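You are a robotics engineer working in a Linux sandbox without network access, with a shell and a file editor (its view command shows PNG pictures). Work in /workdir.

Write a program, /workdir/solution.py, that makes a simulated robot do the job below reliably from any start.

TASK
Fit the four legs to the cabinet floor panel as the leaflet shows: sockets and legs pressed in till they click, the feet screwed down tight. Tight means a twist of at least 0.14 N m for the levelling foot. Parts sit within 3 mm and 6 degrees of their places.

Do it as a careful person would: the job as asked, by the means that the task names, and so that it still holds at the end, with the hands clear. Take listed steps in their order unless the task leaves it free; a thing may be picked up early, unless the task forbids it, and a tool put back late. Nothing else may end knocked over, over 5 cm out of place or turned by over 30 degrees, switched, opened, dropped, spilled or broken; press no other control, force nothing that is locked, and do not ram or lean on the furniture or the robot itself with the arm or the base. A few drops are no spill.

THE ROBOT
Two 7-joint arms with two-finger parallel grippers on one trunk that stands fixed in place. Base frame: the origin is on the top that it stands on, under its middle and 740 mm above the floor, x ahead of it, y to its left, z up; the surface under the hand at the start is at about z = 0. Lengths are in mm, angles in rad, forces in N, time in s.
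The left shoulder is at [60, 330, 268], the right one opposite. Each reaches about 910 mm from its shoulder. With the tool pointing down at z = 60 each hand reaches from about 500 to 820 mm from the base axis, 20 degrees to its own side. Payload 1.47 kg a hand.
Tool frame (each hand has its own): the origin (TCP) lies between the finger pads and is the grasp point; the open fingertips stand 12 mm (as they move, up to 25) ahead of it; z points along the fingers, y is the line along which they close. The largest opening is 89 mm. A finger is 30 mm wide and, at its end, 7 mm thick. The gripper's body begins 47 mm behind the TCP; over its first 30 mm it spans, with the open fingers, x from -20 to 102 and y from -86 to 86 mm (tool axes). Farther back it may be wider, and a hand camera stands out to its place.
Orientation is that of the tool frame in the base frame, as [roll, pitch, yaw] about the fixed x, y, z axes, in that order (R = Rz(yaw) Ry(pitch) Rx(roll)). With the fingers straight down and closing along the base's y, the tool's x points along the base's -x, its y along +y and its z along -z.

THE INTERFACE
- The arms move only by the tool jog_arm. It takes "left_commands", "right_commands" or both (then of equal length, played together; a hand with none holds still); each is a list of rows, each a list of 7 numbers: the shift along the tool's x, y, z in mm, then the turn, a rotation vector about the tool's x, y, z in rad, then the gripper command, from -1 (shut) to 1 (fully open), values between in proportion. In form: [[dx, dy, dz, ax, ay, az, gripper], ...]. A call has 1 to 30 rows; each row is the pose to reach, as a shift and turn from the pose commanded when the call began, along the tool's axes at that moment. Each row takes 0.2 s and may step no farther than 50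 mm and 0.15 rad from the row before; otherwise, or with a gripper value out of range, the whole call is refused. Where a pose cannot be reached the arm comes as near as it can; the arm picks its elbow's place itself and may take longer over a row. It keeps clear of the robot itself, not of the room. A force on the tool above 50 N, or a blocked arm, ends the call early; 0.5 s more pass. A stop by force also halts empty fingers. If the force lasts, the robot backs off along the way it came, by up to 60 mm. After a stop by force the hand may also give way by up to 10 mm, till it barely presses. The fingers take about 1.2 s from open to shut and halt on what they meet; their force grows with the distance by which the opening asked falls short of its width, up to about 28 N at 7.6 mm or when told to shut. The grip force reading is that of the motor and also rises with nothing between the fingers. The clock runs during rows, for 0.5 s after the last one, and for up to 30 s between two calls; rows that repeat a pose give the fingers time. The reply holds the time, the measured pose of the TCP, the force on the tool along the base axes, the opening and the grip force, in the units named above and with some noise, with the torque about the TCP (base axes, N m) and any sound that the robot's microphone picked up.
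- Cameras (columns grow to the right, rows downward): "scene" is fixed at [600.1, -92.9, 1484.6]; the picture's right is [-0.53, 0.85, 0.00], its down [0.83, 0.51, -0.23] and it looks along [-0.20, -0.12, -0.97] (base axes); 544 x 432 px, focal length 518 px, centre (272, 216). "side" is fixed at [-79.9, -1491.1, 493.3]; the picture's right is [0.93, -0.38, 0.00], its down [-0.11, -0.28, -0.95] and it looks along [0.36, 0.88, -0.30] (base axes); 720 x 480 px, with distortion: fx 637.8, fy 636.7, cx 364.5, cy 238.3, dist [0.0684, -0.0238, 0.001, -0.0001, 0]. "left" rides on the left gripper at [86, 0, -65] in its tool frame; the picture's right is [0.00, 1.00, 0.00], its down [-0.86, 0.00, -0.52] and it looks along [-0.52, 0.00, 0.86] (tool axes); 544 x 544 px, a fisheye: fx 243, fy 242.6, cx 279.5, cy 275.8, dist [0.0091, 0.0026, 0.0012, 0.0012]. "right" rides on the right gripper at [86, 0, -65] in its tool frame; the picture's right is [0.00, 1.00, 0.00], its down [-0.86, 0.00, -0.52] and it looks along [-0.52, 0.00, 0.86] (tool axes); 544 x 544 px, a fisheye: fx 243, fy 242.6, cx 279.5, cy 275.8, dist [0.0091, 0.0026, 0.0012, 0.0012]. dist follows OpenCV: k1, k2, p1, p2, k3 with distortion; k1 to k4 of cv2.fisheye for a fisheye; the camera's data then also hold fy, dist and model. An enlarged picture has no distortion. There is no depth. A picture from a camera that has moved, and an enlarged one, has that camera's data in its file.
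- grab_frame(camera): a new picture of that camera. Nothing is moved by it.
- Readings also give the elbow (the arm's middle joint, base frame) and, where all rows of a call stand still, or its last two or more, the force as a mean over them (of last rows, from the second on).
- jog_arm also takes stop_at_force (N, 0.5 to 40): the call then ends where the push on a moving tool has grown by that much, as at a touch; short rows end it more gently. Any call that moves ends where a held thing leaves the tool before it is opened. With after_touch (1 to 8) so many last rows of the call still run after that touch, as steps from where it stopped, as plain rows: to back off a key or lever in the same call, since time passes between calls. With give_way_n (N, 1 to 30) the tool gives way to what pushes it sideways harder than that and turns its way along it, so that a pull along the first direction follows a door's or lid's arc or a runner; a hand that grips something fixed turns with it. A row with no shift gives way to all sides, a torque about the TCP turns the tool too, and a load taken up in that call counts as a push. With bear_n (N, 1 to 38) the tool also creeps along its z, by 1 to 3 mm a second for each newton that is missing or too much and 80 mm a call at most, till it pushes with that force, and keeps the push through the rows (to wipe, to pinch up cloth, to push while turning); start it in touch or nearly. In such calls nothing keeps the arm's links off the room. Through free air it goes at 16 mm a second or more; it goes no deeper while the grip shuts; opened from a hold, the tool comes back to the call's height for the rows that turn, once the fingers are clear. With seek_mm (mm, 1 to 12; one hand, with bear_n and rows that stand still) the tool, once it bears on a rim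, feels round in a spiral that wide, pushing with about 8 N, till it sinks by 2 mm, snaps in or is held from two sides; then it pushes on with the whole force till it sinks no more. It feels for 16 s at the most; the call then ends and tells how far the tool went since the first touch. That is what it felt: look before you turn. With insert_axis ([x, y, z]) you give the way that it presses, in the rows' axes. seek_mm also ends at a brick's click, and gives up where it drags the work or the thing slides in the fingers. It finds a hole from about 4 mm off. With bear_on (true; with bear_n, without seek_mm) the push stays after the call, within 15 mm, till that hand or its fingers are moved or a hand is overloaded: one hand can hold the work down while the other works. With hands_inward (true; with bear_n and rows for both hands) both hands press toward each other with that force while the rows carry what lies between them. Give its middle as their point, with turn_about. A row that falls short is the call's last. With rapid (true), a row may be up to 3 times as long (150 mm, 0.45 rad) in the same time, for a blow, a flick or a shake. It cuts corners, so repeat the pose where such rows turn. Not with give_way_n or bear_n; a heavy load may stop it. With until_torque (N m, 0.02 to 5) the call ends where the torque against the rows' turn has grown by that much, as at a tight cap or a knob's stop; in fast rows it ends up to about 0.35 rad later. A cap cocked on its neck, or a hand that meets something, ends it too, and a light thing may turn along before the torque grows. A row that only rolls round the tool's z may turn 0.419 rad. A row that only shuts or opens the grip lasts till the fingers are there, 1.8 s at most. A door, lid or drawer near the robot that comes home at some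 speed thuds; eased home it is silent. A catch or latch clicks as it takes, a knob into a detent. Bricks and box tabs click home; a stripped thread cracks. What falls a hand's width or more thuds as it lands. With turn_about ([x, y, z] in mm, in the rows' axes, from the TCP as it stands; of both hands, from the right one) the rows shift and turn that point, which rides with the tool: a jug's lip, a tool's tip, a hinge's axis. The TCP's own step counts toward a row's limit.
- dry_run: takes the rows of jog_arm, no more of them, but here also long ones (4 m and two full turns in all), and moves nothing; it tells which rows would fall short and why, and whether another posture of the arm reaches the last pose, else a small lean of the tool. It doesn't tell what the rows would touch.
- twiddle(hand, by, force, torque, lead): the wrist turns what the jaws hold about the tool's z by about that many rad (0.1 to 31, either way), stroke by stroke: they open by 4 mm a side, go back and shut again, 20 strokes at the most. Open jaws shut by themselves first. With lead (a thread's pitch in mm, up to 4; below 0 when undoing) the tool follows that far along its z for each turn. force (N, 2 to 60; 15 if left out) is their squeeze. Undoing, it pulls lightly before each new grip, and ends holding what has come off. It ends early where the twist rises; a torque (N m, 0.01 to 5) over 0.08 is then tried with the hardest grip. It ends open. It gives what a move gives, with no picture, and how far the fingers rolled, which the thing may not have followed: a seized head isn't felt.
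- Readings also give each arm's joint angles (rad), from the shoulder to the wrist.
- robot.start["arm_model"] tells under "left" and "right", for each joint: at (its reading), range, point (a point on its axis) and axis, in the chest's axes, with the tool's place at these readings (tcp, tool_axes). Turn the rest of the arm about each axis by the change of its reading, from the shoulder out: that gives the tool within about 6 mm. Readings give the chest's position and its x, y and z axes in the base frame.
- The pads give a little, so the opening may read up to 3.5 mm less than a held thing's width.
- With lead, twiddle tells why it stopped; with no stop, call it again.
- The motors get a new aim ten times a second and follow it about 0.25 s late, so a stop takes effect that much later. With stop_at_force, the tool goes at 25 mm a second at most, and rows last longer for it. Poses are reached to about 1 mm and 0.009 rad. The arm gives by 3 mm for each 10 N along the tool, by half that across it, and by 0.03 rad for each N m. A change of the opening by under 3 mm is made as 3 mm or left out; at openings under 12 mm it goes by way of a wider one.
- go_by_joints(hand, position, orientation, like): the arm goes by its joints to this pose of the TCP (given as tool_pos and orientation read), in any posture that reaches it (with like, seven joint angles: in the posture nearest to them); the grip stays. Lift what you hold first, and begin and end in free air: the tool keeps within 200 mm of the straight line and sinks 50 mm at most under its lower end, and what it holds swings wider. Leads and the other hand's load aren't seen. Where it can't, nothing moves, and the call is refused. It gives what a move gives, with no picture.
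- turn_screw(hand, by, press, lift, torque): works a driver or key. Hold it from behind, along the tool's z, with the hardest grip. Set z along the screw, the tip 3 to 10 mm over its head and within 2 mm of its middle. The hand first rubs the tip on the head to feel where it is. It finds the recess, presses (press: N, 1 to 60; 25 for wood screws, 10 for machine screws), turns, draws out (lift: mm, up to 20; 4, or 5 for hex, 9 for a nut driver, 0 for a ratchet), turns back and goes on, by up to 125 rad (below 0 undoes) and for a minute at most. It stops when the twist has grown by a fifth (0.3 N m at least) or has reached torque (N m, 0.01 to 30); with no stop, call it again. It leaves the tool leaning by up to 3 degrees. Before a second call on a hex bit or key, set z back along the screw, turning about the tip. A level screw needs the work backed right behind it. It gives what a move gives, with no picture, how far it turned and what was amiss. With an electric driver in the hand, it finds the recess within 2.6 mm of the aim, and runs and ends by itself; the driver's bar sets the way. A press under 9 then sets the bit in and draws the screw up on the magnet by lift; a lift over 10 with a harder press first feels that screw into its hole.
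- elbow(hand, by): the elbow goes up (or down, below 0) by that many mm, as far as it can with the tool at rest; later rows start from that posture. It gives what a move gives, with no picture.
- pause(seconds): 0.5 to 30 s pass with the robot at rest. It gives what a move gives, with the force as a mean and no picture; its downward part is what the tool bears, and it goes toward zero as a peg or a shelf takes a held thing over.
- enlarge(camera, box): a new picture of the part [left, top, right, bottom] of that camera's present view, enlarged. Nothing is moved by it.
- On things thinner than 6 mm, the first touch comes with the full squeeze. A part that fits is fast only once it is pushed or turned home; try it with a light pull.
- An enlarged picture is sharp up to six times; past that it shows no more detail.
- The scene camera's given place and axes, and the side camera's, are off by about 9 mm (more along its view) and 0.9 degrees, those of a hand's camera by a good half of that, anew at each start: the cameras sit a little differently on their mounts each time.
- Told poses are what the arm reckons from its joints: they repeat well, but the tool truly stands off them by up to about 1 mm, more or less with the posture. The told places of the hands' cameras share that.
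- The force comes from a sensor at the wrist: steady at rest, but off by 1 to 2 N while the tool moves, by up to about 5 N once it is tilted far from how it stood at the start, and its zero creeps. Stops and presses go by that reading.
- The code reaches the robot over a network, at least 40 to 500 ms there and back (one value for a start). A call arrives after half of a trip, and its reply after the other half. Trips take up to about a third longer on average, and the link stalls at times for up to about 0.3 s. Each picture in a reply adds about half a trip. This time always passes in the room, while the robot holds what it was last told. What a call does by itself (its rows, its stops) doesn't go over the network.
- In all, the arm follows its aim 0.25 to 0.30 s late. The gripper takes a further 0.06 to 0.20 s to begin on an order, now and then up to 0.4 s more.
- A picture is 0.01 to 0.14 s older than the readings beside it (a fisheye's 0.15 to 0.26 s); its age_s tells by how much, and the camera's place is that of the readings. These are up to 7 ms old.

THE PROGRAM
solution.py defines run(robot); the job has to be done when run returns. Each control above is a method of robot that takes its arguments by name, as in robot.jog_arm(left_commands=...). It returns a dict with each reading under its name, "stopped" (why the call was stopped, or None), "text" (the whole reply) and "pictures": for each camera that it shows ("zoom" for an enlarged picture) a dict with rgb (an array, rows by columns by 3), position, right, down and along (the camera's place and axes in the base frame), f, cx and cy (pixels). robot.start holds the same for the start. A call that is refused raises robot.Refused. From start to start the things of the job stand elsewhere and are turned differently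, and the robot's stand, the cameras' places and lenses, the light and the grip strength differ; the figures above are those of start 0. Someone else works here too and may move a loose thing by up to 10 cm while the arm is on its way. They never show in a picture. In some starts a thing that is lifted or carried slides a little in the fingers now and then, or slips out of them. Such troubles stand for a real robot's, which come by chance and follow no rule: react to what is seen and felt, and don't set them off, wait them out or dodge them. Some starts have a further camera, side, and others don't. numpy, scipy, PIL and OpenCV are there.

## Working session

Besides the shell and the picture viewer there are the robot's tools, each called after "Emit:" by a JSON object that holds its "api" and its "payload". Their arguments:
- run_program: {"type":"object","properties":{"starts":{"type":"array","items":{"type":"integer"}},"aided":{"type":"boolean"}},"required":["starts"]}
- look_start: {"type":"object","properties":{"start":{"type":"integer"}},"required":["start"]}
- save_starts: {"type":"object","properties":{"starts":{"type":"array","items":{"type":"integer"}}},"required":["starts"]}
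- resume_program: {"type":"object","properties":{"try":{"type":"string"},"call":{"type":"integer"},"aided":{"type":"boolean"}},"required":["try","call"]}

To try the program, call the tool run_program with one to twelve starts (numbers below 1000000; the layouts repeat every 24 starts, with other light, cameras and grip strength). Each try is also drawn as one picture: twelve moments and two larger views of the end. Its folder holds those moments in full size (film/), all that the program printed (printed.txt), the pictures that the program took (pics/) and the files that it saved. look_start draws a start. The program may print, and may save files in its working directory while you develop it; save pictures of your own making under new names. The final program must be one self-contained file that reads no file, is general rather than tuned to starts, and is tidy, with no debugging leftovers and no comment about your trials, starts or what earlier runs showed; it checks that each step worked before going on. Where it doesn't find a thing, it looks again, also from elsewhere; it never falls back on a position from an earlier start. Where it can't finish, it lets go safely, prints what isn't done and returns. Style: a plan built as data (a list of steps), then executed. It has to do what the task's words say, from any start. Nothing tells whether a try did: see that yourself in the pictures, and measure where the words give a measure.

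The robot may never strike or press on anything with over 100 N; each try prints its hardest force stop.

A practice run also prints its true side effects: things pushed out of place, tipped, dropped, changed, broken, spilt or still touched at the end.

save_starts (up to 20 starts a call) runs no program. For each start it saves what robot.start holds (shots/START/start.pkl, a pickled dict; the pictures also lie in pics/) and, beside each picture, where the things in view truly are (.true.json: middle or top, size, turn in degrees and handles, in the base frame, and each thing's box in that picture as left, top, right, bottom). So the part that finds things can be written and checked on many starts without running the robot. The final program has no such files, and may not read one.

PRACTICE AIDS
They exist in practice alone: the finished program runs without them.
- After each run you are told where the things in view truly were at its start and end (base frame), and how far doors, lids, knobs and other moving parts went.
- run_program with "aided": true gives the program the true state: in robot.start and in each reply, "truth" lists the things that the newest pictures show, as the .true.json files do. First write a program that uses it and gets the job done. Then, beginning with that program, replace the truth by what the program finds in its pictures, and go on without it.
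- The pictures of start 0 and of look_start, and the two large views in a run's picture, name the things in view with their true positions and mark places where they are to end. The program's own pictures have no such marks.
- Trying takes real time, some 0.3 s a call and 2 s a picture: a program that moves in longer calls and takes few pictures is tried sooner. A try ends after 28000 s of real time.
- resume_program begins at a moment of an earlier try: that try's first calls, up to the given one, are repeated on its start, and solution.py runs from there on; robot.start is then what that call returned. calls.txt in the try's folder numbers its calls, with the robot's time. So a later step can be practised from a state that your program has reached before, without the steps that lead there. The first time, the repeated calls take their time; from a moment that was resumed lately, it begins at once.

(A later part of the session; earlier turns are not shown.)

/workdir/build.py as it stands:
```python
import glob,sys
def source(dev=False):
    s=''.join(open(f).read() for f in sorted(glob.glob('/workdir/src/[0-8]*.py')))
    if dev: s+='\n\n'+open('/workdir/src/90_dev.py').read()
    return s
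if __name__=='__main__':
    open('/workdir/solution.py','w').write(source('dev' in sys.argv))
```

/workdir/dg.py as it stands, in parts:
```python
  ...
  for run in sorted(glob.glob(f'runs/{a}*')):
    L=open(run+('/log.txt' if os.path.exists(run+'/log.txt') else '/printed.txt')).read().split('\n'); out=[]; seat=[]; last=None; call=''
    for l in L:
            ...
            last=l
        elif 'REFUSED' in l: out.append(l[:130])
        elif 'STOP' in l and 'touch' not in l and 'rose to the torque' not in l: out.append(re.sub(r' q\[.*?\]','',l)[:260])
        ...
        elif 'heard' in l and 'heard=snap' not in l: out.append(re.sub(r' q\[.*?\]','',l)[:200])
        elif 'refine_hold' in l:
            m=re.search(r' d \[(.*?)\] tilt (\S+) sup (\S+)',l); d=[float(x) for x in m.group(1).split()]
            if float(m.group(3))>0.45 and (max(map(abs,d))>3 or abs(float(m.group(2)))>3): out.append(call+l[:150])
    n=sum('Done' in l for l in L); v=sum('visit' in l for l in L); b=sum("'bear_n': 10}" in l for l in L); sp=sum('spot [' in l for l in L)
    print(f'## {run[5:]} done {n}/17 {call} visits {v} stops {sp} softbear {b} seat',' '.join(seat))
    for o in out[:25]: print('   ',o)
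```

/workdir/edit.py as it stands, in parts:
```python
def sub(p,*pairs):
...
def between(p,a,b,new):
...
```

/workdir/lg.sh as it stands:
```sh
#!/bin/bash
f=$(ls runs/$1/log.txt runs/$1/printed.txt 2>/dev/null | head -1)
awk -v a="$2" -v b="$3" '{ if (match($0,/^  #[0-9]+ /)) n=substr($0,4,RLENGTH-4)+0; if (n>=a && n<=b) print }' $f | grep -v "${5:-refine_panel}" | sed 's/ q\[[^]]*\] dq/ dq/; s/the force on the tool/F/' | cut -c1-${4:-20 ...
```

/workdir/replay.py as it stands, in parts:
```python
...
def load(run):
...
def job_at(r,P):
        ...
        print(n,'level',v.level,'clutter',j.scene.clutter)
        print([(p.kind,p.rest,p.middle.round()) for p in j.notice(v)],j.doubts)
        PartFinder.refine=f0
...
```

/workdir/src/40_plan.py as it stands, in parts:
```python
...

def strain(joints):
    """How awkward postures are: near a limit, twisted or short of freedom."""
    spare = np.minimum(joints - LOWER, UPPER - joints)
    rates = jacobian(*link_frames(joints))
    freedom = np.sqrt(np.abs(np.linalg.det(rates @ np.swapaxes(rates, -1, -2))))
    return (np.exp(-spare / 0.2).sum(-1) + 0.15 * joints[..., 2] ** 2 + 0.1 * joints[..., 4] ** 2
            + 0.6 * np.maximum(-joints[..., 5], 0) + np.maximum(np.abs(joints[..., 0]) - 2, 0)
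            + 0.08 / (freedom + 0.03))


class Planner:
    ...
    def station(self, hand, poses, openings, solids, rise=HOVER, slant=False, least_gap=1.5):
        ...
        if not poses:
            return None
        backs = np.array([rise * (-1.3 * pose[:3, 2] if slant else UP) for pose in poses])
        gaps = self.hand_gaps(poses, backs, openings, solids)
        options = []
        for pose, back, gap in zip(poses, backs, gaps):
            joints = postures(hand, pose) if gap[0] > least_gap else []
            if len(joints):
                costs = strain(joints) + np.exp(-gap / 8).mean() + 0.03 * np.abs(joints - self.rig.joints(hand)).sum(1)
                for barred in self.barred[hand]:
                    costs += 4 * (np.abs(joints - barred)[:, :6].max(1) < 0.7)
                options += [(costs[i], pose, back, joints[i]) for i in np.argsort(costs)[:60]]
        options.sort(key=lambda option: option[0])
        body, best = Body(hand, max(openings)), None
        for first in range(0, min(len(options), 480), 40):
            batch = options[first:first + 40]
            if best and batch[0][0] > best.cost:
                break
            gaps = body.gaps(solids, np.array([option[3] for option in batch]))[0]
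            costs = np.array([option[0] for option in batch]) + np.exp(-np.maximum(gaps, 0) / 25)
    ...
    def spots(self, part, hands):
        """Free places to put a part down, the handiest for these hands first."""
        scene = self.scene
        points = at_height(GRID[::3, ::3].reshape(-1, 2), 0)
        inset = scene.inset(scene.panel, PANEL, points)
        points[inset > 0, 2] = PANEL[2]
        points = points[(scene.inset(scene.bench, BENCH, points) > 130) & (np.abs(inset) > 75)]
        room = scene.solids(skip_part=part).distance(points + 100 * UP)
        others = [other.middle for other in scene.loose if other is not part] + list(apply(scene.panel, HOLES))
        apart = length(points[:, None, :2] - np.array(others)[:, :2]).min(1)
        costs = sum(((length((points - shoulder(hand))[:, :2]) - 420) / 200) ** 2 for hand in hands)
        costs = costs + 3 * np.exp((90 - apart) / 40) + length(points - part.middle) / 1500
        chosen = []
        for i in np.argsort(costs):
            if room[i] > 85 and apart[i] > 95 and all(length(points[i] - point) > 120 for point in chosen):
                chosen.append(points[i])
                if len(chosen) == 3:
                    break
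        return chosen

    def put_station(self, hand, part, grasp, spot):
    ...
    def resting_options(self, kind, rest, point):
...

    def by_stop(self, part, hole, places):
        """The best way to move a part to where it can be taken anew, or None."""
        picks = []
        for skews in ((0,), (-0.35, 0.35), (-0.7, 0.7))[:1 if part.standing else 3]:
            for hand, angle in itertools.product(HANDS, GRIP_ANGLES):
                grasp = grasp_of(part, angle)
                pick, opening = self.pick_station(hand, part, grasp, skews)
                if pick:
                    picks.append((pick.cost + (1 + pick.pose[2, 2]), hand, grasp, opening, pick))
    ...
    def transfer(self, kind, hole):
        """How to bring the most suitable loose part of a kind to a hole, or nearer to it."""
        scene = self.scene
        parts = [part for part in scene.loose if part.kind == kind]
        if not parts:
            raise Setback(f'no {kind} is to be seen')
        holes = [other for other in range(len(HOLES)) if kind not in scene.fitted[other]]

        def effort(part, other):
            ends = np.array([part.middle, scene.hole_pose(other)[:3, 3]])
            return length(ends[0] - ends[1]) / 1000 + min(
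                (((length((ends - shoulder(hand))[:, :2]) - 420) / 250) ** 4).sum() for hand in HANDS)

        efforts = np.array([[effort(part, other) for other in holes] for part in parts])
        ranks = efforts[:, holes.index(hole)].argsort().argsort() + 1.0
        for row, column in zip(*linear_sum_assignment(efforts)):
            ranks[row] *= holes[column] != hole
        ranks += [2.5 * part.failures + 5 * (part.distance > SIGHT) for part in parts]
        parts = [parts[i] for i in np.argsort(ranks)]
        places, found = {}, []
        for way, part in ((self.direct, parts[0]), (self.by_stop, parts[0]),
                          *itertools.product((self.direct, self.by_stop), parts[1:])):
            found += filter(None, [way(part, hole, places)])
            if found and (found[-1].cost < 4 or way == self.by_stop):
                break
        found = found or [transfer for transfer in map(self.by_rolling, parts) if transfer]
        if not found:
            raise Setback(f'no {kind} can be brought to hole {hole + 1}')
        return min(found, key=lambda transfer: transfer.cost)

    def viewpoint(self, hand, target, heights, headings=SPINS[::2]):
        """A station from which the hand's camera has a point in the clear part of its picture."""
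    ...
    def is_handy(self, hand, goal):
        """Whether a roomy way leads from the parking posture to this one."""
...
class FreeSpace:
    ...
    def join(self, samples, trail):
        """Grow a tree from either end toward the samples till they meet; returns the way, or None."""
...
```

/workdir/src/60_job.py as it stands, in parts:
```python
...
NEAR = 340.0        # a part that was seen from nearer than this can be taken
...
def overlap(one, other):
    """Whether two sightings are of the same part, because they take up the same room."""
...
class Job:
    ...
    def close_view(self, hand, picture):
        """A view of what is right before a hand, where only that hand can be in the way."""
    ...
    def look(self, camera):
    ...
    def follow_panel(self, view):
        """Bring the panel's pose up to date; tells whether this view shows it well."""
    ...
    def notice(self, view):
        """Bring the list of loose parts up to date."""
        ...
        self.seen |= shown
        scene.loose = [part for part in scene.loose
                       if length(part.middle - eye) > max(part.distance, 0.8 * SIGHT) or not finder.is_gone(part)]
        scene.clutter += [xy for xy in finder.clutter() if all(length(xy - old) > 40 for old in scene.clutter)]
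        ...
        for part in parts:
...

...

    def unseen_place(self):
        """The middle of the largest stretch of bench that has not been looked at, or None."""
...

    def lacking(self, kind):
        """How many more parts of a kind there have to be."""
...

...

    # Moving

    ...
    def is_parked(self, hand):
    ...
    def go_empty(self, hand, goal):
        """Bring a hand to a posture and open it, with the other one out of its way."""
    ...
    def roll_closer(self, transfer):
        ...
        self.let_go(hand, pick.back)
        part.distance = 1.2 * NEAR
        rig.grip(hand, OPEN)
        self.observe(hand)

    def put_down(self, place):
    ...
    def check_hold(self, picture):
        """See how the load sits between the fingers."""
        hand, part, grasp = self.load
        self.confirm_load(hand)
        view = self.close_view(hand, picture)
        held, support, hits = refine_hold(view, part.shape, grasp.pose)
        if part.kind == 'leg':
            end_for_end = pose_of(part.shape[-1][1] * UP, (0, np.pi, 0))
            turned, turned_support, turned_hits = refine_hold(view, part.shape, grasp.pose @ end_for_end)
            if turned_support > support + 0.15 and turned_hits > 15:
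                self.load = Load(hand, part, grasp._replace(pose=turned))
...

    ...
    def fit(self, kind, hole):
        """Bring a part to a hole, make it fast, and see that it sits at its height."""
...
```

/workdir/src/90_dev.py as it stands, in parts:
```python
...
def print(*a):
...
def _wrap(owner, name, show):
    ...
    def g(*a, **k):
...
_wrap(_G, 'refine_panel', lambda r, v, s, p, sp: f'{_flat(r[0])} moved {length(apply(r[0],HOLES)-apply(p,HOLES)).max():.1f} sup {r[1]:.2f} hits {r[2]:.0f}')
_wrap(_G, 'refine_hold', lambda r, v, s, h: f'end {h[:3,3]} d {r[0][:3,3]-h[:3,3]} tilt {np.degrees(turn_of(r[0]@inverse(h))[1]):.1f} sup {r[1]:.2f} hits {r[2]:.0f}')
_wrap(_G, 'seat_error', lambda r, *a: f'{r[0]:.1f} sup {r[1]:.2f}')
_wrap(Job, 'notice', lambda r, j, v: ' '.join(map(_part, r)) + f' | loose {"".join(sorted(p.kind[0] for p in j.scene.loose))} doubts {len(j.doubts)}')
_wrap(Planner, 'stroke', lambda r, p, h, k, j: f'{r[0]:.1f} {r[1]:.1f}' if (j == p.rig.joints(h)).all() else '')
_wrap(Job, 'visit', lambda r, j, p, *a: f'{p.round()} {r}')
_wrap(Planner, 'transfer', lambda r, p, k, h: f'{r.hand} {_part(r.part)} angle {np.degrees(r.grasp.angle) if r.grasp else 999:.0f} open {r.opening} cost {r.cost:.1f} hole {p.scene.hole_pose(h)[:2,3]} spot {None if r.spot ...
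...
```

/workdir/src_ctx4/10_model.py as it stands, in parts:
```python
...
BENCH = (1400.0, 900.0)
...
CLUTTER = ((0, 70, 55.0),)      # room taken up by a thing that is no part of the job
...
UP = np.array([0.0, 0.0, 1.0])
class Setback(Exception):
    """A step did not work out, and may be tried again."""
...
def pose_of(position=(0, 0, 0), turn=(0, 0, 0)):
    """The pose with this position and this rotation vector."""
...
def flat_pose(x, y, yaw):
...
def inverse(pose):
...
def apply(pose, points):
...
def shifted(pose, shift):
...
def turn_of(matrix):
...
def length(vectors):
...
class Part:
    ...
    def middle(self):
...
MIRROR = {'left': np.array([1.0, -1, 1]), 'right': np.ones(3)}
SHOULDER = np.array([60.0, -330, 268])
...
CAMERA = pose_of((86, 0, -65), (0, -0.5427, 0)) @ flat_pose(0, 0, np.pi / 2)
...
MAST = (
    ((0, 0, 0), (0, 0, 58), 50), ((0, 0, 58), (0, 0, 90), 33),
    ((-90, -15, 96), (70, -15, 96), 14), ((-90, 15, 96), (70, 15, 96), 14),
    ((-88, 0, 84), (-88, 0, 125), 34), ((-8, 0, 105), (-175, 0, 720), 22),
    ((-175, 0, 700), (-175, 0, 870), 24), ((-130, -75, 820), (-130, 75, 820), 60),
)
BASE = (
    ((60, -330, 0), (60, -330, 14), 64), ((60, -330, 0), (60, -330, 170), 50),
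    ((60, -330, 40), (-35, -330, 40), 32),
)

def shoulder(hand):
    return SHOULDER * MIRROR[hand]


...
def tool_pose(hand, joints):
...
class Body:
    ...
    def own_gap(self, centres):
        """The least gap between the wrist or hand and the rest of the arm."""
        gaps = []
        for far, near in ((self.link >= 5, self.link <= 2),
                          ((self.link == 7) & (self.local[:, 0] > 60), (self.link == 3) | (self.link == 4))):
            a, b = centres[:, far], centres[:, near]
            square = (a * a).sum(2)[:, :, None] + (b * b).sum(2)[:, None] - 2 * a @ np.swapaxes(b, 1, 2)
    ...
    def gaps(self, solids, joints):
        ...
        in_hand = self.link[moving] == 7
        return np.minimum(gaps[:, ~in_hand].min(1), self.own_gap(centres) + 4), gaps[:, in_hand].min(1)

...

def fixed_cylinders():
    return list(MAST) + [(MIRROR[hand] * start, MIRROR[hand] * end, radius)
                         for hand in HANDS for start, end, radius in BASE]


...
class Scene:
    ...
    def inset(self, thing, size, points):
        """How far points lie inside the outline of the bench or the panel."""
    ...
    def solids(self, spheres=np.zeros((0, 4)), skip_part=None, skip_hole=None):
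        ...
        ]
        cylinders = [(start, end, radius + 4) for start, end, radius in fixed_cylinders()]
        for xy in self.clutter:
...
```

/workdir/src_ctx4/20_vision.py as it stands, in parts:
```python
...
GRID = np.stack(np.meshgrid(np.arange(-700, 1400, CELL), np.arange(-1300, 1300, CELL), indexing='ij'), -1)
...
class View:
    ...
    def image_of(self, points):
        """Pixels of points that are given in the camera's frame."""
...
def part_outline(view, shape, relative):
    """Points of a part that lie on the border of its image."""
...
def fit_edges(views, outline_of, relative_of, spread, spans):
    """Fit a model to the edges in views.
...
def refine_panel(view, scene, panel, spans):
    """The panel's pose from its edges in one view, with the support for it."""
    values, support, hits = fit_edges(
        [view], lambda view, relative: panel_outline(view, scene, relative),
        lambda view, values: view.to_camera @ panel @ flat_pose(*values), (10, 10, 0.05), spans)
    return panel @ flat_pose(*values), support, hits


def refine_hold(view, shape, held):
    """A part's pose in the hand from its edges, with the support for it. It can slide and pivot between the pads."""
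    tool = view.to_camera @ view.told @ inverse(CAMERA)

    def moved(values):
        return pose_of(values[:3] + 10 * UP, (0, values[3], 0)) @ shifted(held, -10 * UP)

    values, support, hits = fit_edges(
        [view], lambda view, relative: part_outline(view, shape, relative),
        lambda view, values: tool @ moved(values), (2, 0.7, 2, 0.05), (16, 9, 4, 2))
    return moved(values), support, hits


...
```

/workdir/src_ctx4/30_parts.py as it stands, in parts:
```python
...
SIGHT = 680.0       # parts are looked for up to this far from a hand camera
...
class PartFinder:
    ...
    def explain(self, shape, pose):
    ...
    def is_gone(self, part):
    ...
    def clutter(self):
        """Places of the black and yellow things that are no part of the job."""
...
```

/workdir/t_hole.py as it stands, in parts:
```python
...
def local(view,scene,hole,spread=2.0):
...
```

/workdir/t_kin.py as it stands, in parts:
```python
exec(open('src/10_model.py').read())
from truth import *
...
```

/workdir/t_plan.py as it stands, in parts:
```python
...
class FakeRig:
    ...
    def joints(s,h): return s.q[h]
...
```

```bash
cd /workdir; ./lg.sh 021_start16 134 215 200 | grep "notice\|visit\|transfer\|pic " | cut -c1-170 | head -60; ./lg.sh 021_start17 66 104 190 xxx | grep -v " go_ \| pic "| head -40
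```

```text
  #140 pic 29 right
    notice (0.2s) f0(436,60)r275e0.9 s0(324,104)r252e0.3 l0(383,246,27)r258e1.0 l0(145,-13,39)r373e1.4 | loose fffflllls doubts 1
    visit (3.7s) [325. 104.   0.] True
    transfer (0.1s) right s0(324,104)r252e0.3 angle 0 open 62.0 cost 0.9 hole [451.42 -73.9 ] spot None
  #143 pic 30 right
    notice (0.3s) f0(436,60)r256e1.4 s0(324,104)r231e0.3 l0(383,246,27)r228e0.9 l0(146,-13,39)r360e0.8 | loose fffflllls doubts 1
  #150 pic 31 right
  #160 pic 32 right
    notice (0.4s) f0(436,59)r232e0.4 | loose ffffllll doubts 3
    transfer (0.4s) right l0(145,-12,39)r239e0.8 angle -45 open 52.5 cost 1.1 hole [280.55 -74.79] spot None
  #164 pic 33 right
    notice (0.5s) f0(108,-647)r860e3.8 l0(147,-11,39)r243e1.1 | loose ffffllll doubts 3
  #171 pic 34 right
  #181 pic 35 right
    notice (0.3s) l0(354,-595,-32)r623e6.9 | loose fffflll doubts 4
    transfer (0.3s) right l0(352,-603,-29)r340e2.3 angle -45 open 52.5 cost 1.2 hole [ 283.37 -423.14] spot None
  #186 pic 36 right
    notice (0.2s) f0(253,-721)r286e3.5 f0(109,-651)r350e4.0 l0(353,-602,-29)r242e2.9 | loose fffflll doubts 4
  #194 pic 37 right
  #205 pic 38 right
    notice (0.3s) f0(110,-651)r511e5.0 f0(436,67)r1053e8.0 | loose ffffll doubts 4
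    transfer (0.4s) right l0(555,-602,167)r320e1.2 angle -60 open 52.5 cost 1.3 hole [ 452.24 -423.78] spot None
  #209 pic 39 right
    notice (0.1s) l0(553,-602,167)r239e1.2 | loose ffffll doubts 4
    refine_panel (0.1s) (356.1,92.9,90.2) moved 2.9 sup 0.88 hits 56
    notice (4.6s) f0(436,409)r305e2.0 f0(252,606)r482e4.3 s0(268,438)r371e2.7 s0(239,523)r420e4.2 l0(424,504,18)r369e1.5 l0(609,533,36)r440e0.1 | loose ffffllllssss doubts 16
    visit (12.3s) [578. 513.  18.] True
Done: find the parts
== press in socket 1 (call 66, real 111s)
    transfer (2.0s) left s0(268,438)r371e2.7 angle -15 open 62.0 cost 1.8 hole [270.52 267.59] spot None
    refine_panel (0.2s) (358.8,94.5,90.3) moved 3.6 sup 0.88 hits 172
    notice (3.0s) f0(253,609)r248e0.9 s0(269,441)r214e1.6 s0(239,526)r225e0.8 | loose ffffllllssss doubts 18
  #73 t118 jog l [272.9 442.7 106.4] tilt15 w62.1 F[-0.1, 0.0, -0.3] 
  #74 t121 jog l [274.  443.5  47.5] tilt15 w62.1 F[0.0, -0.1, -0.4] {'stop_at_force': 6.0}
  #75 t123 jog l [273.6 443.3  47.2] tilt15 w42.4 F[0.0, 0.1, -0.2] 
  #76 t125 jog l [273.1 443.1 147.9] tilt15 w42.4 F[0.0, -0.1, -0.5] 
    refine_hold (0.0s) end [ 6.46  0.   47.45] d [-0.36  0.22 -0.38] tilt -0.1 sup 0.95 hits 36
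    refine_panel (0.1s) (357.4,94.5,90.3) moved 1.4 sup 0.86 hits 83
  #80 t130 jog l [277.4 268.3 100. ] tilt15 w42.4 F[-0.2, 0.1, -0.4] 
  #81 t131 jog l [277.7 267.5  70.2] tilt15 w41.6 F[0.2, -0.1, -0.2] {'stop_at_force': 5.0}
  #82 t132 jog l [278.  267.4  70.3] tilt15 w41.6 F[-0.4, 0.0, 2.4] 
  #83 t133 jog l [278.2 267.2  70.3] tilt15 w41.6 F[-0.4, -0.1, 0.6] {'stop_at_force': 5.0} STOP stopped in row 2 (left hand): touch
  #84 t134 jog l [276.5 267.5 120.4] tilt15 w41.6 F[0.0, 0.0, -0.6] 
    refine_hold (0.0s) end [ 6.1   0.22 47.08] d [ 0. -0.  0.] tilt 0.0 sup 0.00 hits 0
    refine_panel (0.0s) (357.6,94.2,90.3) moved 0.4 sup 0.83 hits 81
  #87 t137 jog l [278.2 267.8  99.9] tilt15 w41.6 F[0.1, -0.1, -0.6] 
  #88 t139 jog l [277.7 266.8  69.8] tilt15 w41.6 F[0.3, 0.3, 0.5] {'stop_at_force': 5.0} STOP stopped in row 1 (left hand): touch
  #89 t140 jog l [277.3 266.7 120.2] tilt15 w41.6 F[0.1, 0.1, -0.8] 
    refine_hold (0.0s) end [ 6.1   0.22 47.08] d [ 0. -0.  0.] tilt 0.0 sup 0.00 hits 0
    refine_panel (0.0s) (357.7,94.5,90.3) moved 0.5 sup 0.83 hits 80
  #92 t143 jog l [278.  268.2  99.8] tilt15 w41.3 F[0.1, 0.0, -0.4] 
  #93 t145 jog l [278.2 267.3  70.2] tilt15 w41.3 F[-0.3, 0.2, 1.1] {'stop_at_force': 5.0}
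  #94 t146 jog l [278.2 267.2  70.3] tilt15 w41.3 F[-1.0, 0.4, 2.9] 
  #95 t147 jog l [278.2 267.2  70.4] tilt15 w41.3 F[-0.2, -0.1, 0.3] {'stop_at_force': 5.0} STOP stopped in row 2 (left hand): touch
  #96 t148 jog l [277.3 267.3 120.8] tilt15 w41.3 F[0.1, 0.0, -0.3] 
    refine_hold (0.0s) end [ 6.1   0.22 47.08] d [ 0. -0.  0.] tilt 0.0 sup 0.00 hits 0
    refine_panel (0.0s) (357.4,94.5,90.3) moved 0.5 sup 0.81 hits 78
  #99 t150 jog l [278.1 267.6  99.7] tilt15 w41.3 F[0.2, 0.1, -0.6] 
  #100 t152 jog l [277.6 267.9  70.4] tilt15 w41.3 F[0.2, 0.0, -0.2] {'stop_at_force': 5.0}
  #101 t153 jog l [278.1 267.5  70.3] tilt15 w41.3 F[-0.8, -0.2, 3.1] 
  #102 t154 jog l [278.4 267.3  70.1] tilt15 w41.3 F[-0.1, -0.1, -0.3] {'stop_at_force': 5.0} STOP stopped in row 2 (left hand): touch
  #103 t155 jog l [277.4 267.3 120.1] tilt15 w40.8 F[0.1, 0.0, -0.4] 
press in socket 1: the socket does not go into hole 1
```

```bash
cd /workdir; export OMP_NUM_THREADS=1 OPENBLAS_NUM_THREADS=1; ./lg.sh 021_start17 76 112 170 | grep "pic \|STOP\|transfer\|notice"; cat > t_hold.py <<'E'
from replay import *
run,rec,P=load(sys.argv[1]); ims=[]
for n in sys.argv[2:]:
    r=[x for x in rec if x['n']==int(n)][0]
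    j,pic=job_at(r,P); h,part,g=j.load
    v=j.close_view(h,pic); tool=v.to_camera@v.told@inverse(CAMERA)
    im=cv2.resize(pic['rgb'],None,fx=2,fy=2,interpolation=cv2.INTER_CUBIC); im=(255*(im/255)**0.6).astype(np.uint8)
    m=cv2.resize(v.clear.astype(np.uint8),None,fx=2,fy=2)==0; im[m,2]=np.minimum(im[m,2].astype(int)+50,255)
    res=refine_hold(v,part.shape,g.pose); print(n,res[1:],res[0][:3,3]-g.pose[:3,3])
    for pose,col in ((g.pose,(255,0,0)),(res[0],(0,255,0))):
        o=part_outline(v,part.shape,tool@pose)
        for p in v.image_of(apply(tool@pose,o.points)): cv2.circle(im,tuple(np.round(p*2+.5).astype(int)),1,col,-1)
    ims.append(im[380:960,300:820])
Image.fromarray(np.hstack(ims)).save('m2.png')
E
n=$(./lg.sh 021_start17 78 80 | grep -o "pic [0-9]*" | head -1 | cut -d' ' -f2); python3 t_hold.py 021_start17 $n $((n+1)); ./lg.sh 021_start16 380 440 200 | grep "notice\|visit\|transfer" | cut -c1-150 | head -24
```

```text
  #79 pic 21 left
  #83 t133 jog l [278.2 267.2  70.3] tilt15 w41.6 F[-0.4, -0.1, 0.6] {'stop_at_force': 5.0} STOP stopped in row 2 (left hand): touch
  #86 pic 22 left
  #88 t139 jog l [277.7 266.8  69.8] tilt15 w41.6 F[0.3, 0.3, 0.5] {'stop_at_force': 5.0} STOP stopped in row 1 (left hand): touch
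  #91 pic 23 left
  #95 t147 jog l [278.2 267.2  70.4] tilt15 w41.3 F[-0.2, -0.1, 0.3] {'stop_at_force': 5.0} STOP stopped in row 2 (left hand): touch
  #98 pic 24 left
  #102 t154 jog l [278.4 267.3  70.1] tilt15 w41.3 F[-0.1, -0.1, -0.3] {'stop_at_force': 5.0} STOP stopped in row 2 (left hand): touch
  #105 t161 jog l [355.7  77.8  80.3] tilt15 w40.8 F[-0.2, 0.3, 0.3] {'stop_at_force': 5.0} STOP stopped in row 4 (left hand): touch
    transfer (0.3s) left s0(239,526)r225e0.8 angle -15 open 62.0 cost 1.7 hole [271.52 269.04] spot None
  #111 pic 25 left
    notice (0.7s) f0(253,610)r193e1.2 s0(240,526)r215e1.0 f0(438,412)r312e1.2 l0(426,505,18)r302e1.7 l0(361,65,97)r1067e20.9!! | loose ffffllllssss doubts 18
21 (np.float64(0.9507962776577359), np.float64(36.130258550993965)) [-0.36  0.22 -0.38]
22 (np.float64(2.219751707901178e-74), np.float64(9.766907514765183e-73)) [ 0. -0.  0.]
    notice (0.2s) f1(455,100)r251 | loose f doubts 1
    visit (3.7s) [438.  60.   0.] True
    transfer (1.6s) left f1(455,100)r251 angle 135 open 59.0 cost 21.6 hole [452.8  -73.57] spot [363.47 123.47  18.58]
    notice (0.3s) f1(455,101)r202 | loose f doubts 1
    transfer (0.6s) left f2(350,110,45)r408e3.8 angle 75 open 77.0 cost 2.2 hole [453.77 -71.41] spot [350. 110.   0.]
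    notice (0.2s) f2(351,107,-134)r235e2.9 | loose f doubts 1
    transfer (0.6s) left f2(351,107,-134)r235e2.9 angle 75 open 77.0 cost 2.0 hole [452.61 -73.3 ] spot [350. 110.   0.]
    notice (0.2s) f2(351,107,-135)r236e3.1 | loose f doubts 1
    notice (0.1s) f0(350,110)r357e2.4 | loose f doubts 1
    visit (3.4s) [438.  60.   0.] True
    notice (0.1s)  | loose f doubts 1
    visit (4.9s) [ 370. -490.    0.] True
    notice (0.3s)  | loose f doubts 2
    visit (3.0s) [ 670. -660.    0.] True
    notice (0.1s)  | loose f doubts 2
    visit (3.2s) [  205. -1008.    18.] True
    notice (0.2s)  | loose f doubts 3
    visit (4.6s) [  80. -190.    0.] True
    notice (0.2s)  | loose f doubts 4
    visit (4.8s) [  60. -550.    0.] True
    notice (0.2s)  | loose f doubts 5
    visit (3.2s) [ 297. -955.   18.] True
```

View /workdir/m2.png

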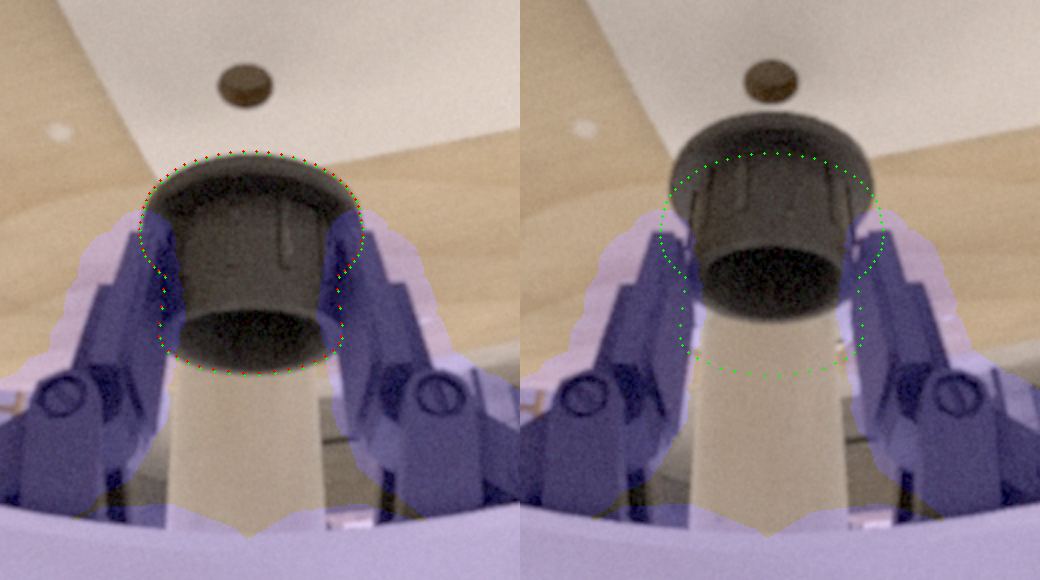

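```bash
cd /workdir; export OMP_NUM_THREADS=1 OPENBLAS_NUM_THREADS=1; python3 - <<'E'
from edit import *
sub('10_model.py',
('''        """The least gap between the wrist or hand and the rest of the arm."""
        gaps = []
        for far, near in ((self.link >= 5, self.link <= 2),
                          ((self.link == 7) & (self.local[:, 0] > 60), (self.link == 3) | (self.link == 4))):
''','''        """The least gap between the two halves of the arm."""
        gaps = []
        for far, near in ((self.link >= 5, self.link <= 2), (self.link == 4, self.link <= 1)):
'''),
("self.own_gap(centres) + 4)","self.own_gap(centres) - OWN_BERTH)"),
("""

def shoulder(hand):""","""OWN_BERTH = 13.0    # the robot will not come nearer to its own arms


def shoulder(hand):"""),
("""def fixed_cylinders():
    return list(MAST) + [(MIRROR[hand] * start, MIRROR[hand] * end, radius)
                         for hand in HANDS for start, end, radius in BASE]
""","""def fixed_cylinders(mast_berth=0.0, base_berth=0.0):
    return ([(start, end, radius + mast_berth) for start, end, radius in MAST]
            + [(MIRROR[hand] * start, MIRROR[hand] * end, radius + base_berth)
               for hand in HANDS for start, end, radius in BASE])
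"""),
("[(start, end, radius + 4) for start, end, radius in fixed_cylinders()]","fixed_cylinders(4, OWN_BERTH)"))
sub('40_plan.py',
("def strain(joints):",'''def hemmed(hand, points):
    """From 0 to 1: how far an arm has to swing past the mast, or round behind itself, to come to these points."""
    way = points * MIRROR[hand] - SHOULDER
    return np.clip((np.abs(np.arctan2(way[..., 1], way[..., 0]) + 0.45) - 1.85) / 0.3, 0, 1)


def strain(joints):'''),
("""                costs = strain(joints) + np.exp(-gap / 8).mean() + 0.03 * np.abs(joints - self.rig.joints(hand)).sum(1)
                for barred in self.barred[hand]:
                    costs += 4 * (np.abs(joints - barred)[:, :6].max(1) < 0.7)
""","""                costs = strain(joints) + 0.03 * np.abs(joints - self.rig.joints(hand)).sum(1)
                costs += np.exp(-gap / 8).mean() + 1.5 * hemmed(hand, pose[:3, 3])
                for barred in self.barred[hand]:
                    miss = inverse(tool_pose(hand, barred)) @ shifted(pose, back)
                    same_pose = length(miss[:3, 3]) < 60 and length(turn_of(miss)) < 0.45
                    costs += 3 * ((np.abs(joints - barred)[:, :6].max(1) < 0.7) | same_pose)
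"""),
("""        costs = sum(((length((points - shoulder(hand))[:, :2]) - 420) / 200) ** 2 for hand in hands)
""","""        costs = sum(((length((points - shoulder(hand))[:, :2]) - 420) / 200) ** 2 + 4 * hemmed(hand, points)
                    for hand in hands)
"""),
("    def by_stop(self",'''    def refuge(self, hand, part, grasp):
        """The best station to be rid of a load: on a free spot, or where it came from; or None."""
        spots = [spot for point in self.spots(part, [hand]) for rest in {0, part.rest}
                 for spot in self.resting_options(part.kind, rest, point)]
        places = [(self.put_station(hand, part, grasp, spot), spot) for spot in spots + [part.pose]]
        return min(((place.cost + 2 * (spot is part.pose) - spot[2, 2], place) for place, spot in places if place),
                   key=lambda option: option[0], default=(0, None))[1]

    def by_stop(self'''),
("ranks += [2.5 * part.failures + 5 * (part.distance > SIGHT) for part in parts]","ranks += [2.5 * part.failures + 12 * (part.distance > SIGHT) for part in parts]"))
between('60_job.py',"    def lacking(self, kind):","    # Moving",'''    def lacks(self, kind):
        """Whether too few parts of a kind are known, or none that could be taken."""
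        needed = sum(kind not in fitted for fitted in self.scene.fitted)
        known = [part for part in self.scene.loose if part.kind == kind and part.distance < 0.8 * SIGHT]
        return needed > 0 and (len(known) < needed or all(part.failures >= 3 for part in known))

    def search(self, kinds):
        """Look round till all the parts of these kinds are known."""
        scene, visited = self.scene, []
        for _ in range(16):
            if not any(map(self.lacks, kinds)):
                return
            known = [part.middle for part in scene.loose if part.distance < 0.8 * SIGHT]
            leads = [part.middle for part in scene.loose if part.distance >= 0.8 * SIGHT]
            leads += [doubt for doubt in self.doubts if all(length(doubt - place) > 60 for place in known)]
            leads = [lead for lead in leads if all(length(lead - place) > 70 for place in visited)]
            last = self.rig.pose(min(HANDS, key=self.is_parked))[:3, 3]
            place = min(leads, key=lambda lead: length(lead - last)) if leads else self.unseen_place()
            if place is None:
                self.seen[:] = False
                break
            visited.append(place)
            self.seen |= length(GRID - place[:2]) < 50
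            self.visit(place)
            self.doubts = [doubt for doubt in self.doubts if length(doubt - place) > 70]

''')
between('60_job.py',"        scene.loose = [part for part in scene.loose\n","    def unseen_place(self):",'''        gone = [part for part in scene.loose
                if length(part.middle - eye) < max(part.distance, 0.8 * SIGHT) and finder.is_gone(part)]
        scene.loose = [part for part in scene.loose if part not in gone]
        scene.clutter += [xy for xy in finder.clutter() if all(length(xy - old) > 40 for old in scene.clutter)]
        for xy in scene.clutter:
            finder.explain(CLUTTER, flat_pose(*xy, 0))
        parts, doubts = finder.search(SIGHT)
        for part in parts:
            same = [old for old in scene.loose if overlap(old, part)]
            plausible = part.distance < NEAR or scene.inset(scene.bench, BENCH, part.middle) > 10
            if plausible and all(part.distance < max(old.distance, NEAR) for old in same):
                part.failures = max((old.failures for old in same), default=0)
                scene.loose = [old for old in scene.loose if old not in same] + [part]
        doubts += [part.middle for part in gone if part.distance < SIGHT]
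        self.doubts += [doubt for doubt in doubts if scene.inset(scene.bench, BENCH, doubt) > 10]
        return parts

    def observe(self, hand):
        view = self.look(hand)
        self.follow_panel(view)
        self.notice(view)

    def visit(self, point, heights=(170, 240)):
        """Look at a place with the hand that gets there best, if one does."""
        planner, options = self.planner, []
        for hand in HANDS:
            station = planner.viewpoint(hand, point, heights)
            if station:
                cost = station.cost + 0.5 * self.is_parked(hand) + 3 * (not planner.is_handy(hand, station.low))
                options.append((cost, hand, station.low))
        if options:
            _, hand, posture = min(options, key=lambda option: option[0])
            self.go_empty(hand, posture)
            self.observe(hand)

''')
sub('60_job.py',
("        self.doubts += [doubt for doubt in doubts if scene.inset(scene.bench, BENCH, doubt) > 10]\n        return parts\n","        self.doubts += [doubt for doubt in doubts if scene.inset(scene.bench, BENCH, doubt) > 10]\n"),
("        part.distance = 1.2 * NEAR\n        self.scene.loose.append(part)","        part.distance, part.failures = 1.2 * NEAR, 0\n        self.scene.loose.append(part)"),
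("""            hand, part, grasp = self.load
            for point, rest in itertools.product(self.planner.spots(part, [hand]), dict.fromkeys((0, part.rest))):
                for spot in self.planner.resting_options(part.kind, rest, point):
                    place = self.planner.put_station(hand, part, grasp, spot)
                    if place:
                        return self.put_down(place)
            raise Setback(f'there is no place for the {part.kind}')
""","""            place = self.planner.refuge(*self.load)
            if not place:
                raise Setback(f'there is no place for the {self.load.part.kind}')
            self.put_down(place)
"""),
("        held, support, hits = refine_hold(view, part.shape, grasp.pose)\n","        held, support, hits = find_hold(view, part.shape, grasp.pose, -self.rig.pose(hand)[2, :3])\n"))
sub('20_vision.py',
('''    def moved(values):
        return pose_of(values[:3] + 10 * UP, (0, values[3], 0)) @ shifted(held, -10 * UP)

    values, support, hits = fit_edges(
        [view], lambda view, relative: part_outline(view, shape, relative),
        lambda view, values: tool @ moved(values), (2, 0.7, 2, 0.05), (16, 9, 4, 2))
    return moved(values), support, hits
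''','''    values, support, hits = fit_edges(
        [view], lambda view, relative: part_outline(view, shape, relative),
        lambda view, values: tool @ slid(held, values[:3], values[3]), (2, 0.7, 2, 0.05), (16, 9, 4, 2))
    return slid(held, values[:3], values[3]), support, hits


def find_hold(view, shape, held, down):
    """The same, also where the part has slid far; down is in the tool's axes."""
    found = refine_hold(view, shape, held)
    if found[1] < 0.7:
        fits = [refine_hold(view, shape, slid(held, slide * down * (1, 0, 1), pivot))
                for slide in (0, 6, 12, 18) for pivot in (-0.4, -0.2, 0, 0.2, 0.4)]
        best = max(fits, key=lambda fit: fit[1] * (fit[2] > 20))
        if best[1] > max(found[1] + 0.2, 0.6) and best[2] > 20:
            return refine_hold(view, shape, best[0])
    return found
'''),
('''def refine_hold(view, shape, held):
    """A part's pose in the hand from its edges, with the support for it. It can slide and pivot between the pads."""
    tool = view.to_camera @ view.told @ inverse(CAMERA)

''','''def slid(held, shift, pivot):
    """A part's pose in the hand once it has shifted and pivoted between the pads."""
    return pose_of(shift + 10 * UP, (0, pivot, 0)) @ shifted(held, -10 * UP)


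def refine_hold(view, shape, held):
    """A part's pose in the hand from its edges, with the support for it."""
    tool = view.to_camera @ view.told @ inverse(CAMERA)
'''))
sub('90_dev.py',("_wrap(_G, 'refine_hold', lambda r, v, s, h:","_wrap(_G, 'find_hold', lambda r, v, s, h, d:"),
("""_wrap(Job, 'notice', lambda r, j, v: ' '.join(map(_part, r)) + f' | loose""","""_wrap(PartFinder, 'search', lambda r, *a: ' '.join(map(_part, r[0])))
_wrap(Job, 'notice', lambda r, j, v: f' | loose"""),("f'{p.round()} {r}')","f'{p.round()}')"))
s=open('dg.py').read().replace("'refine_hold' in l","'find_hold' in l").replace("float(m.group(3))>0.45 and (max(map(abs,d))>3 or abs(float(m.group(2)))>3)","float(m.group(3))<0.55 or (max(map(abs,d))>3 or abs(float(m.group(2)))>3)").replace("elif 'REFUSED' in l: out.append(l[:130])","elif 'REFUSED' in l: nref+=1").replace("last=None;","last=None; nref=0;").replace("softbear {b}","softbear {b} refused {nref}")
open('dg.py','w').write(s)
s=open('replay.py').read().replace("print([(p.kind,p.rest,p.middle.round()) for p in j.notice(v)],j.doubts)","j.notice(v); print([(p.kind,p.rest,p.middle.round(),p.distance) for p in j.scene.loose],j.doubts)")
open('replay.py','w').write(s)
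E
cat > t_hold2.py <<'E'
from replay import *
import time
for a in sys.argv[1:]:
  for d in sorted(glob.glob(f'runs/{a}*')):
    run,rec,P=load(d[5:]+'/')
    out=[]
    for r in rec:
        if not r['load']: continue
        j,pic=job_at(r,P); h,part,g=j.load
        if h!=r['camera']: continue
        v=j.close_view(h,pic); a0=refine_hold(v,part.shape,g.pose)
        if a0[1]<0.7:
            t=time.time(); res=find_hold(v,part.shape,g.pose,-j.rig.pose(h)[2,:3])
            print(d[5:],r['n'],part.kind,round(np.degrees(g.angle)),'%.2f/%.0f -> %.2f/%.0f'%(*a0[1:],*res[1:]),res[0][:3,3]-g.pose[:3,3],'%.1f'%np.degrees(turn_of(res[0]@inverse(g.pose))[1]),'%.1fs'%(time.time()-t))
E
(python3 t_hold2.py 020 021 > p3.txt 2>&1; timeout 400 python3 t_plan.py 22 0 1 2 3 4 5 6 7 8 9 10 > p1.txt 2>&1 ) & timeout 500 python3 t_plan.py 21 15 11 12 13 14 16 17 18 19 20 23 > p2.txt 2>&1; wait; cat p3.txt; cat p1.txt p2.txt | sed 's/ [slf][LR]-\?[0-9]*([01]\.[0-9])//g'
```

```text
Traceback (most recent call last):
  File "/workdir/t_hold2.py", line 5, in <module>
    run,rec,P=load(d[5:]+'/')
              ~~~~^^^^^^^^^^^
  File "/workdir/replay.py", line 14, in load
    rec=pickle.load(open(glob.glob(run+'/**/rec.pkl',recursive=True)[0],'rb'))
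                         ~~~~~~~~~~~~~~~~~~~~~~~~~~~~~~~~~~~~~~~~~~~^^^
IndexError: list index out of range
22 [336, 336, 336] 17s 67 66/61 [-0.8, 0.6] sL-45(4.9) sL-30(2.2) sL45(2.2) lL-120*(3.1) lL105*(3.4) ROLL25 ROLL35 lR135*(3.8)
0 [313, 315, 318] 4s 42 46/44 [-0.5, -1.5] lR-45(2.1)
1 [313, 313, 315] 5s 54 59/54 [-1.8, -0.5] sR15(2.7) lL-60(3.3) fL0(2.1)
2 [313, 313, 315] 6s 45 51/49 [-1.9, -0.5] sR-15(2.7) lL-105*(2.9)
3 [313, 313, 320] 4s 45 51/50 [-0.5, -1.4] lR-45(2.2) lR-60(2.0)
4 [329, 329, 339] 4s 47 57/55 [-1.1, -0.5] sR-30(2.1)
5 [331, 337, 342] 6s 55 67/63 [-0.8, -0.5] sR-15(2.0) sL-15(2.2) lL-60(2.3)
6 [313, 313, 313] 4s 48 47/46 [-2.0, -0.5] lL75(2.9) fL0(2.1)
7 [313, 313, 370] 5s 51 61/58 [-1.6, -0.5] sL-30(2.0) lR75(2.4) lL135*(4.6)
8 [333, 359, 418] 5s 54 57/52 [-1.5, -0.5] lL-45(3.1) fL0(3.1) fL-45*(2.6)
9 [313, 313, 319] 4s 38 45/45 [-0.5, -1.5]
10 [313, 317, 328] 6s 47 63/62 [-1.5, -0.5] sR-15(2.0) lL-105*(3.4)
21 [313, 315, 320] 6s 50 55/53 [-0.5, -1.5] lL135*(4.7)
15 [315, 319, 327] 16s 57 66/64 [0.0, -1.7] sL-45(3.6) lR105*(2.6) FAIL no foot can be brought to hole 2
11 [325, 346, 360] 8s 55 72/70 [-0.7, -0.5] lL-60(3.1) fR30*(3.1)
12 [313, 316, 338] 7s 53 62/62 [0.2, -1.3] sL-15(2.0) lR75(2.4) fL-30*(3.5) fR15*(1.7)
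13 [327, 333, 335] 6s 65 75/73 [-1.7, 0.1] sL-30(2.1) fL15*(1.6) fR-15*(1.6)
14 [332, 339, 340] 4s 55 66/63 [-0.7, -0.5]
16 [313, 313, 323] 3s 41 46/45 [-0.5, -1.4]
17 [313, 313, 328] 4s 39 45/43 [-0.8, -0.5] lL75(2.5)
18 [320, 325, 333] 6s 45 54/54 [-0.7, -0.5] lL-105*(2.9) fL0(3.7)
19 [330, 334, 418] 5s 48 61/61 [-0.9, -0.5] sL-30(2.1) fR0(2.8)
20 [313, 314, 320] 4s 48 52/50 [-1.5, 0.1] sR-30(2.7)
23 [313, 313, 313] 4s 42 47/43 [-0.5, -1.7] lR90(3.1) fR0(2.0)
```

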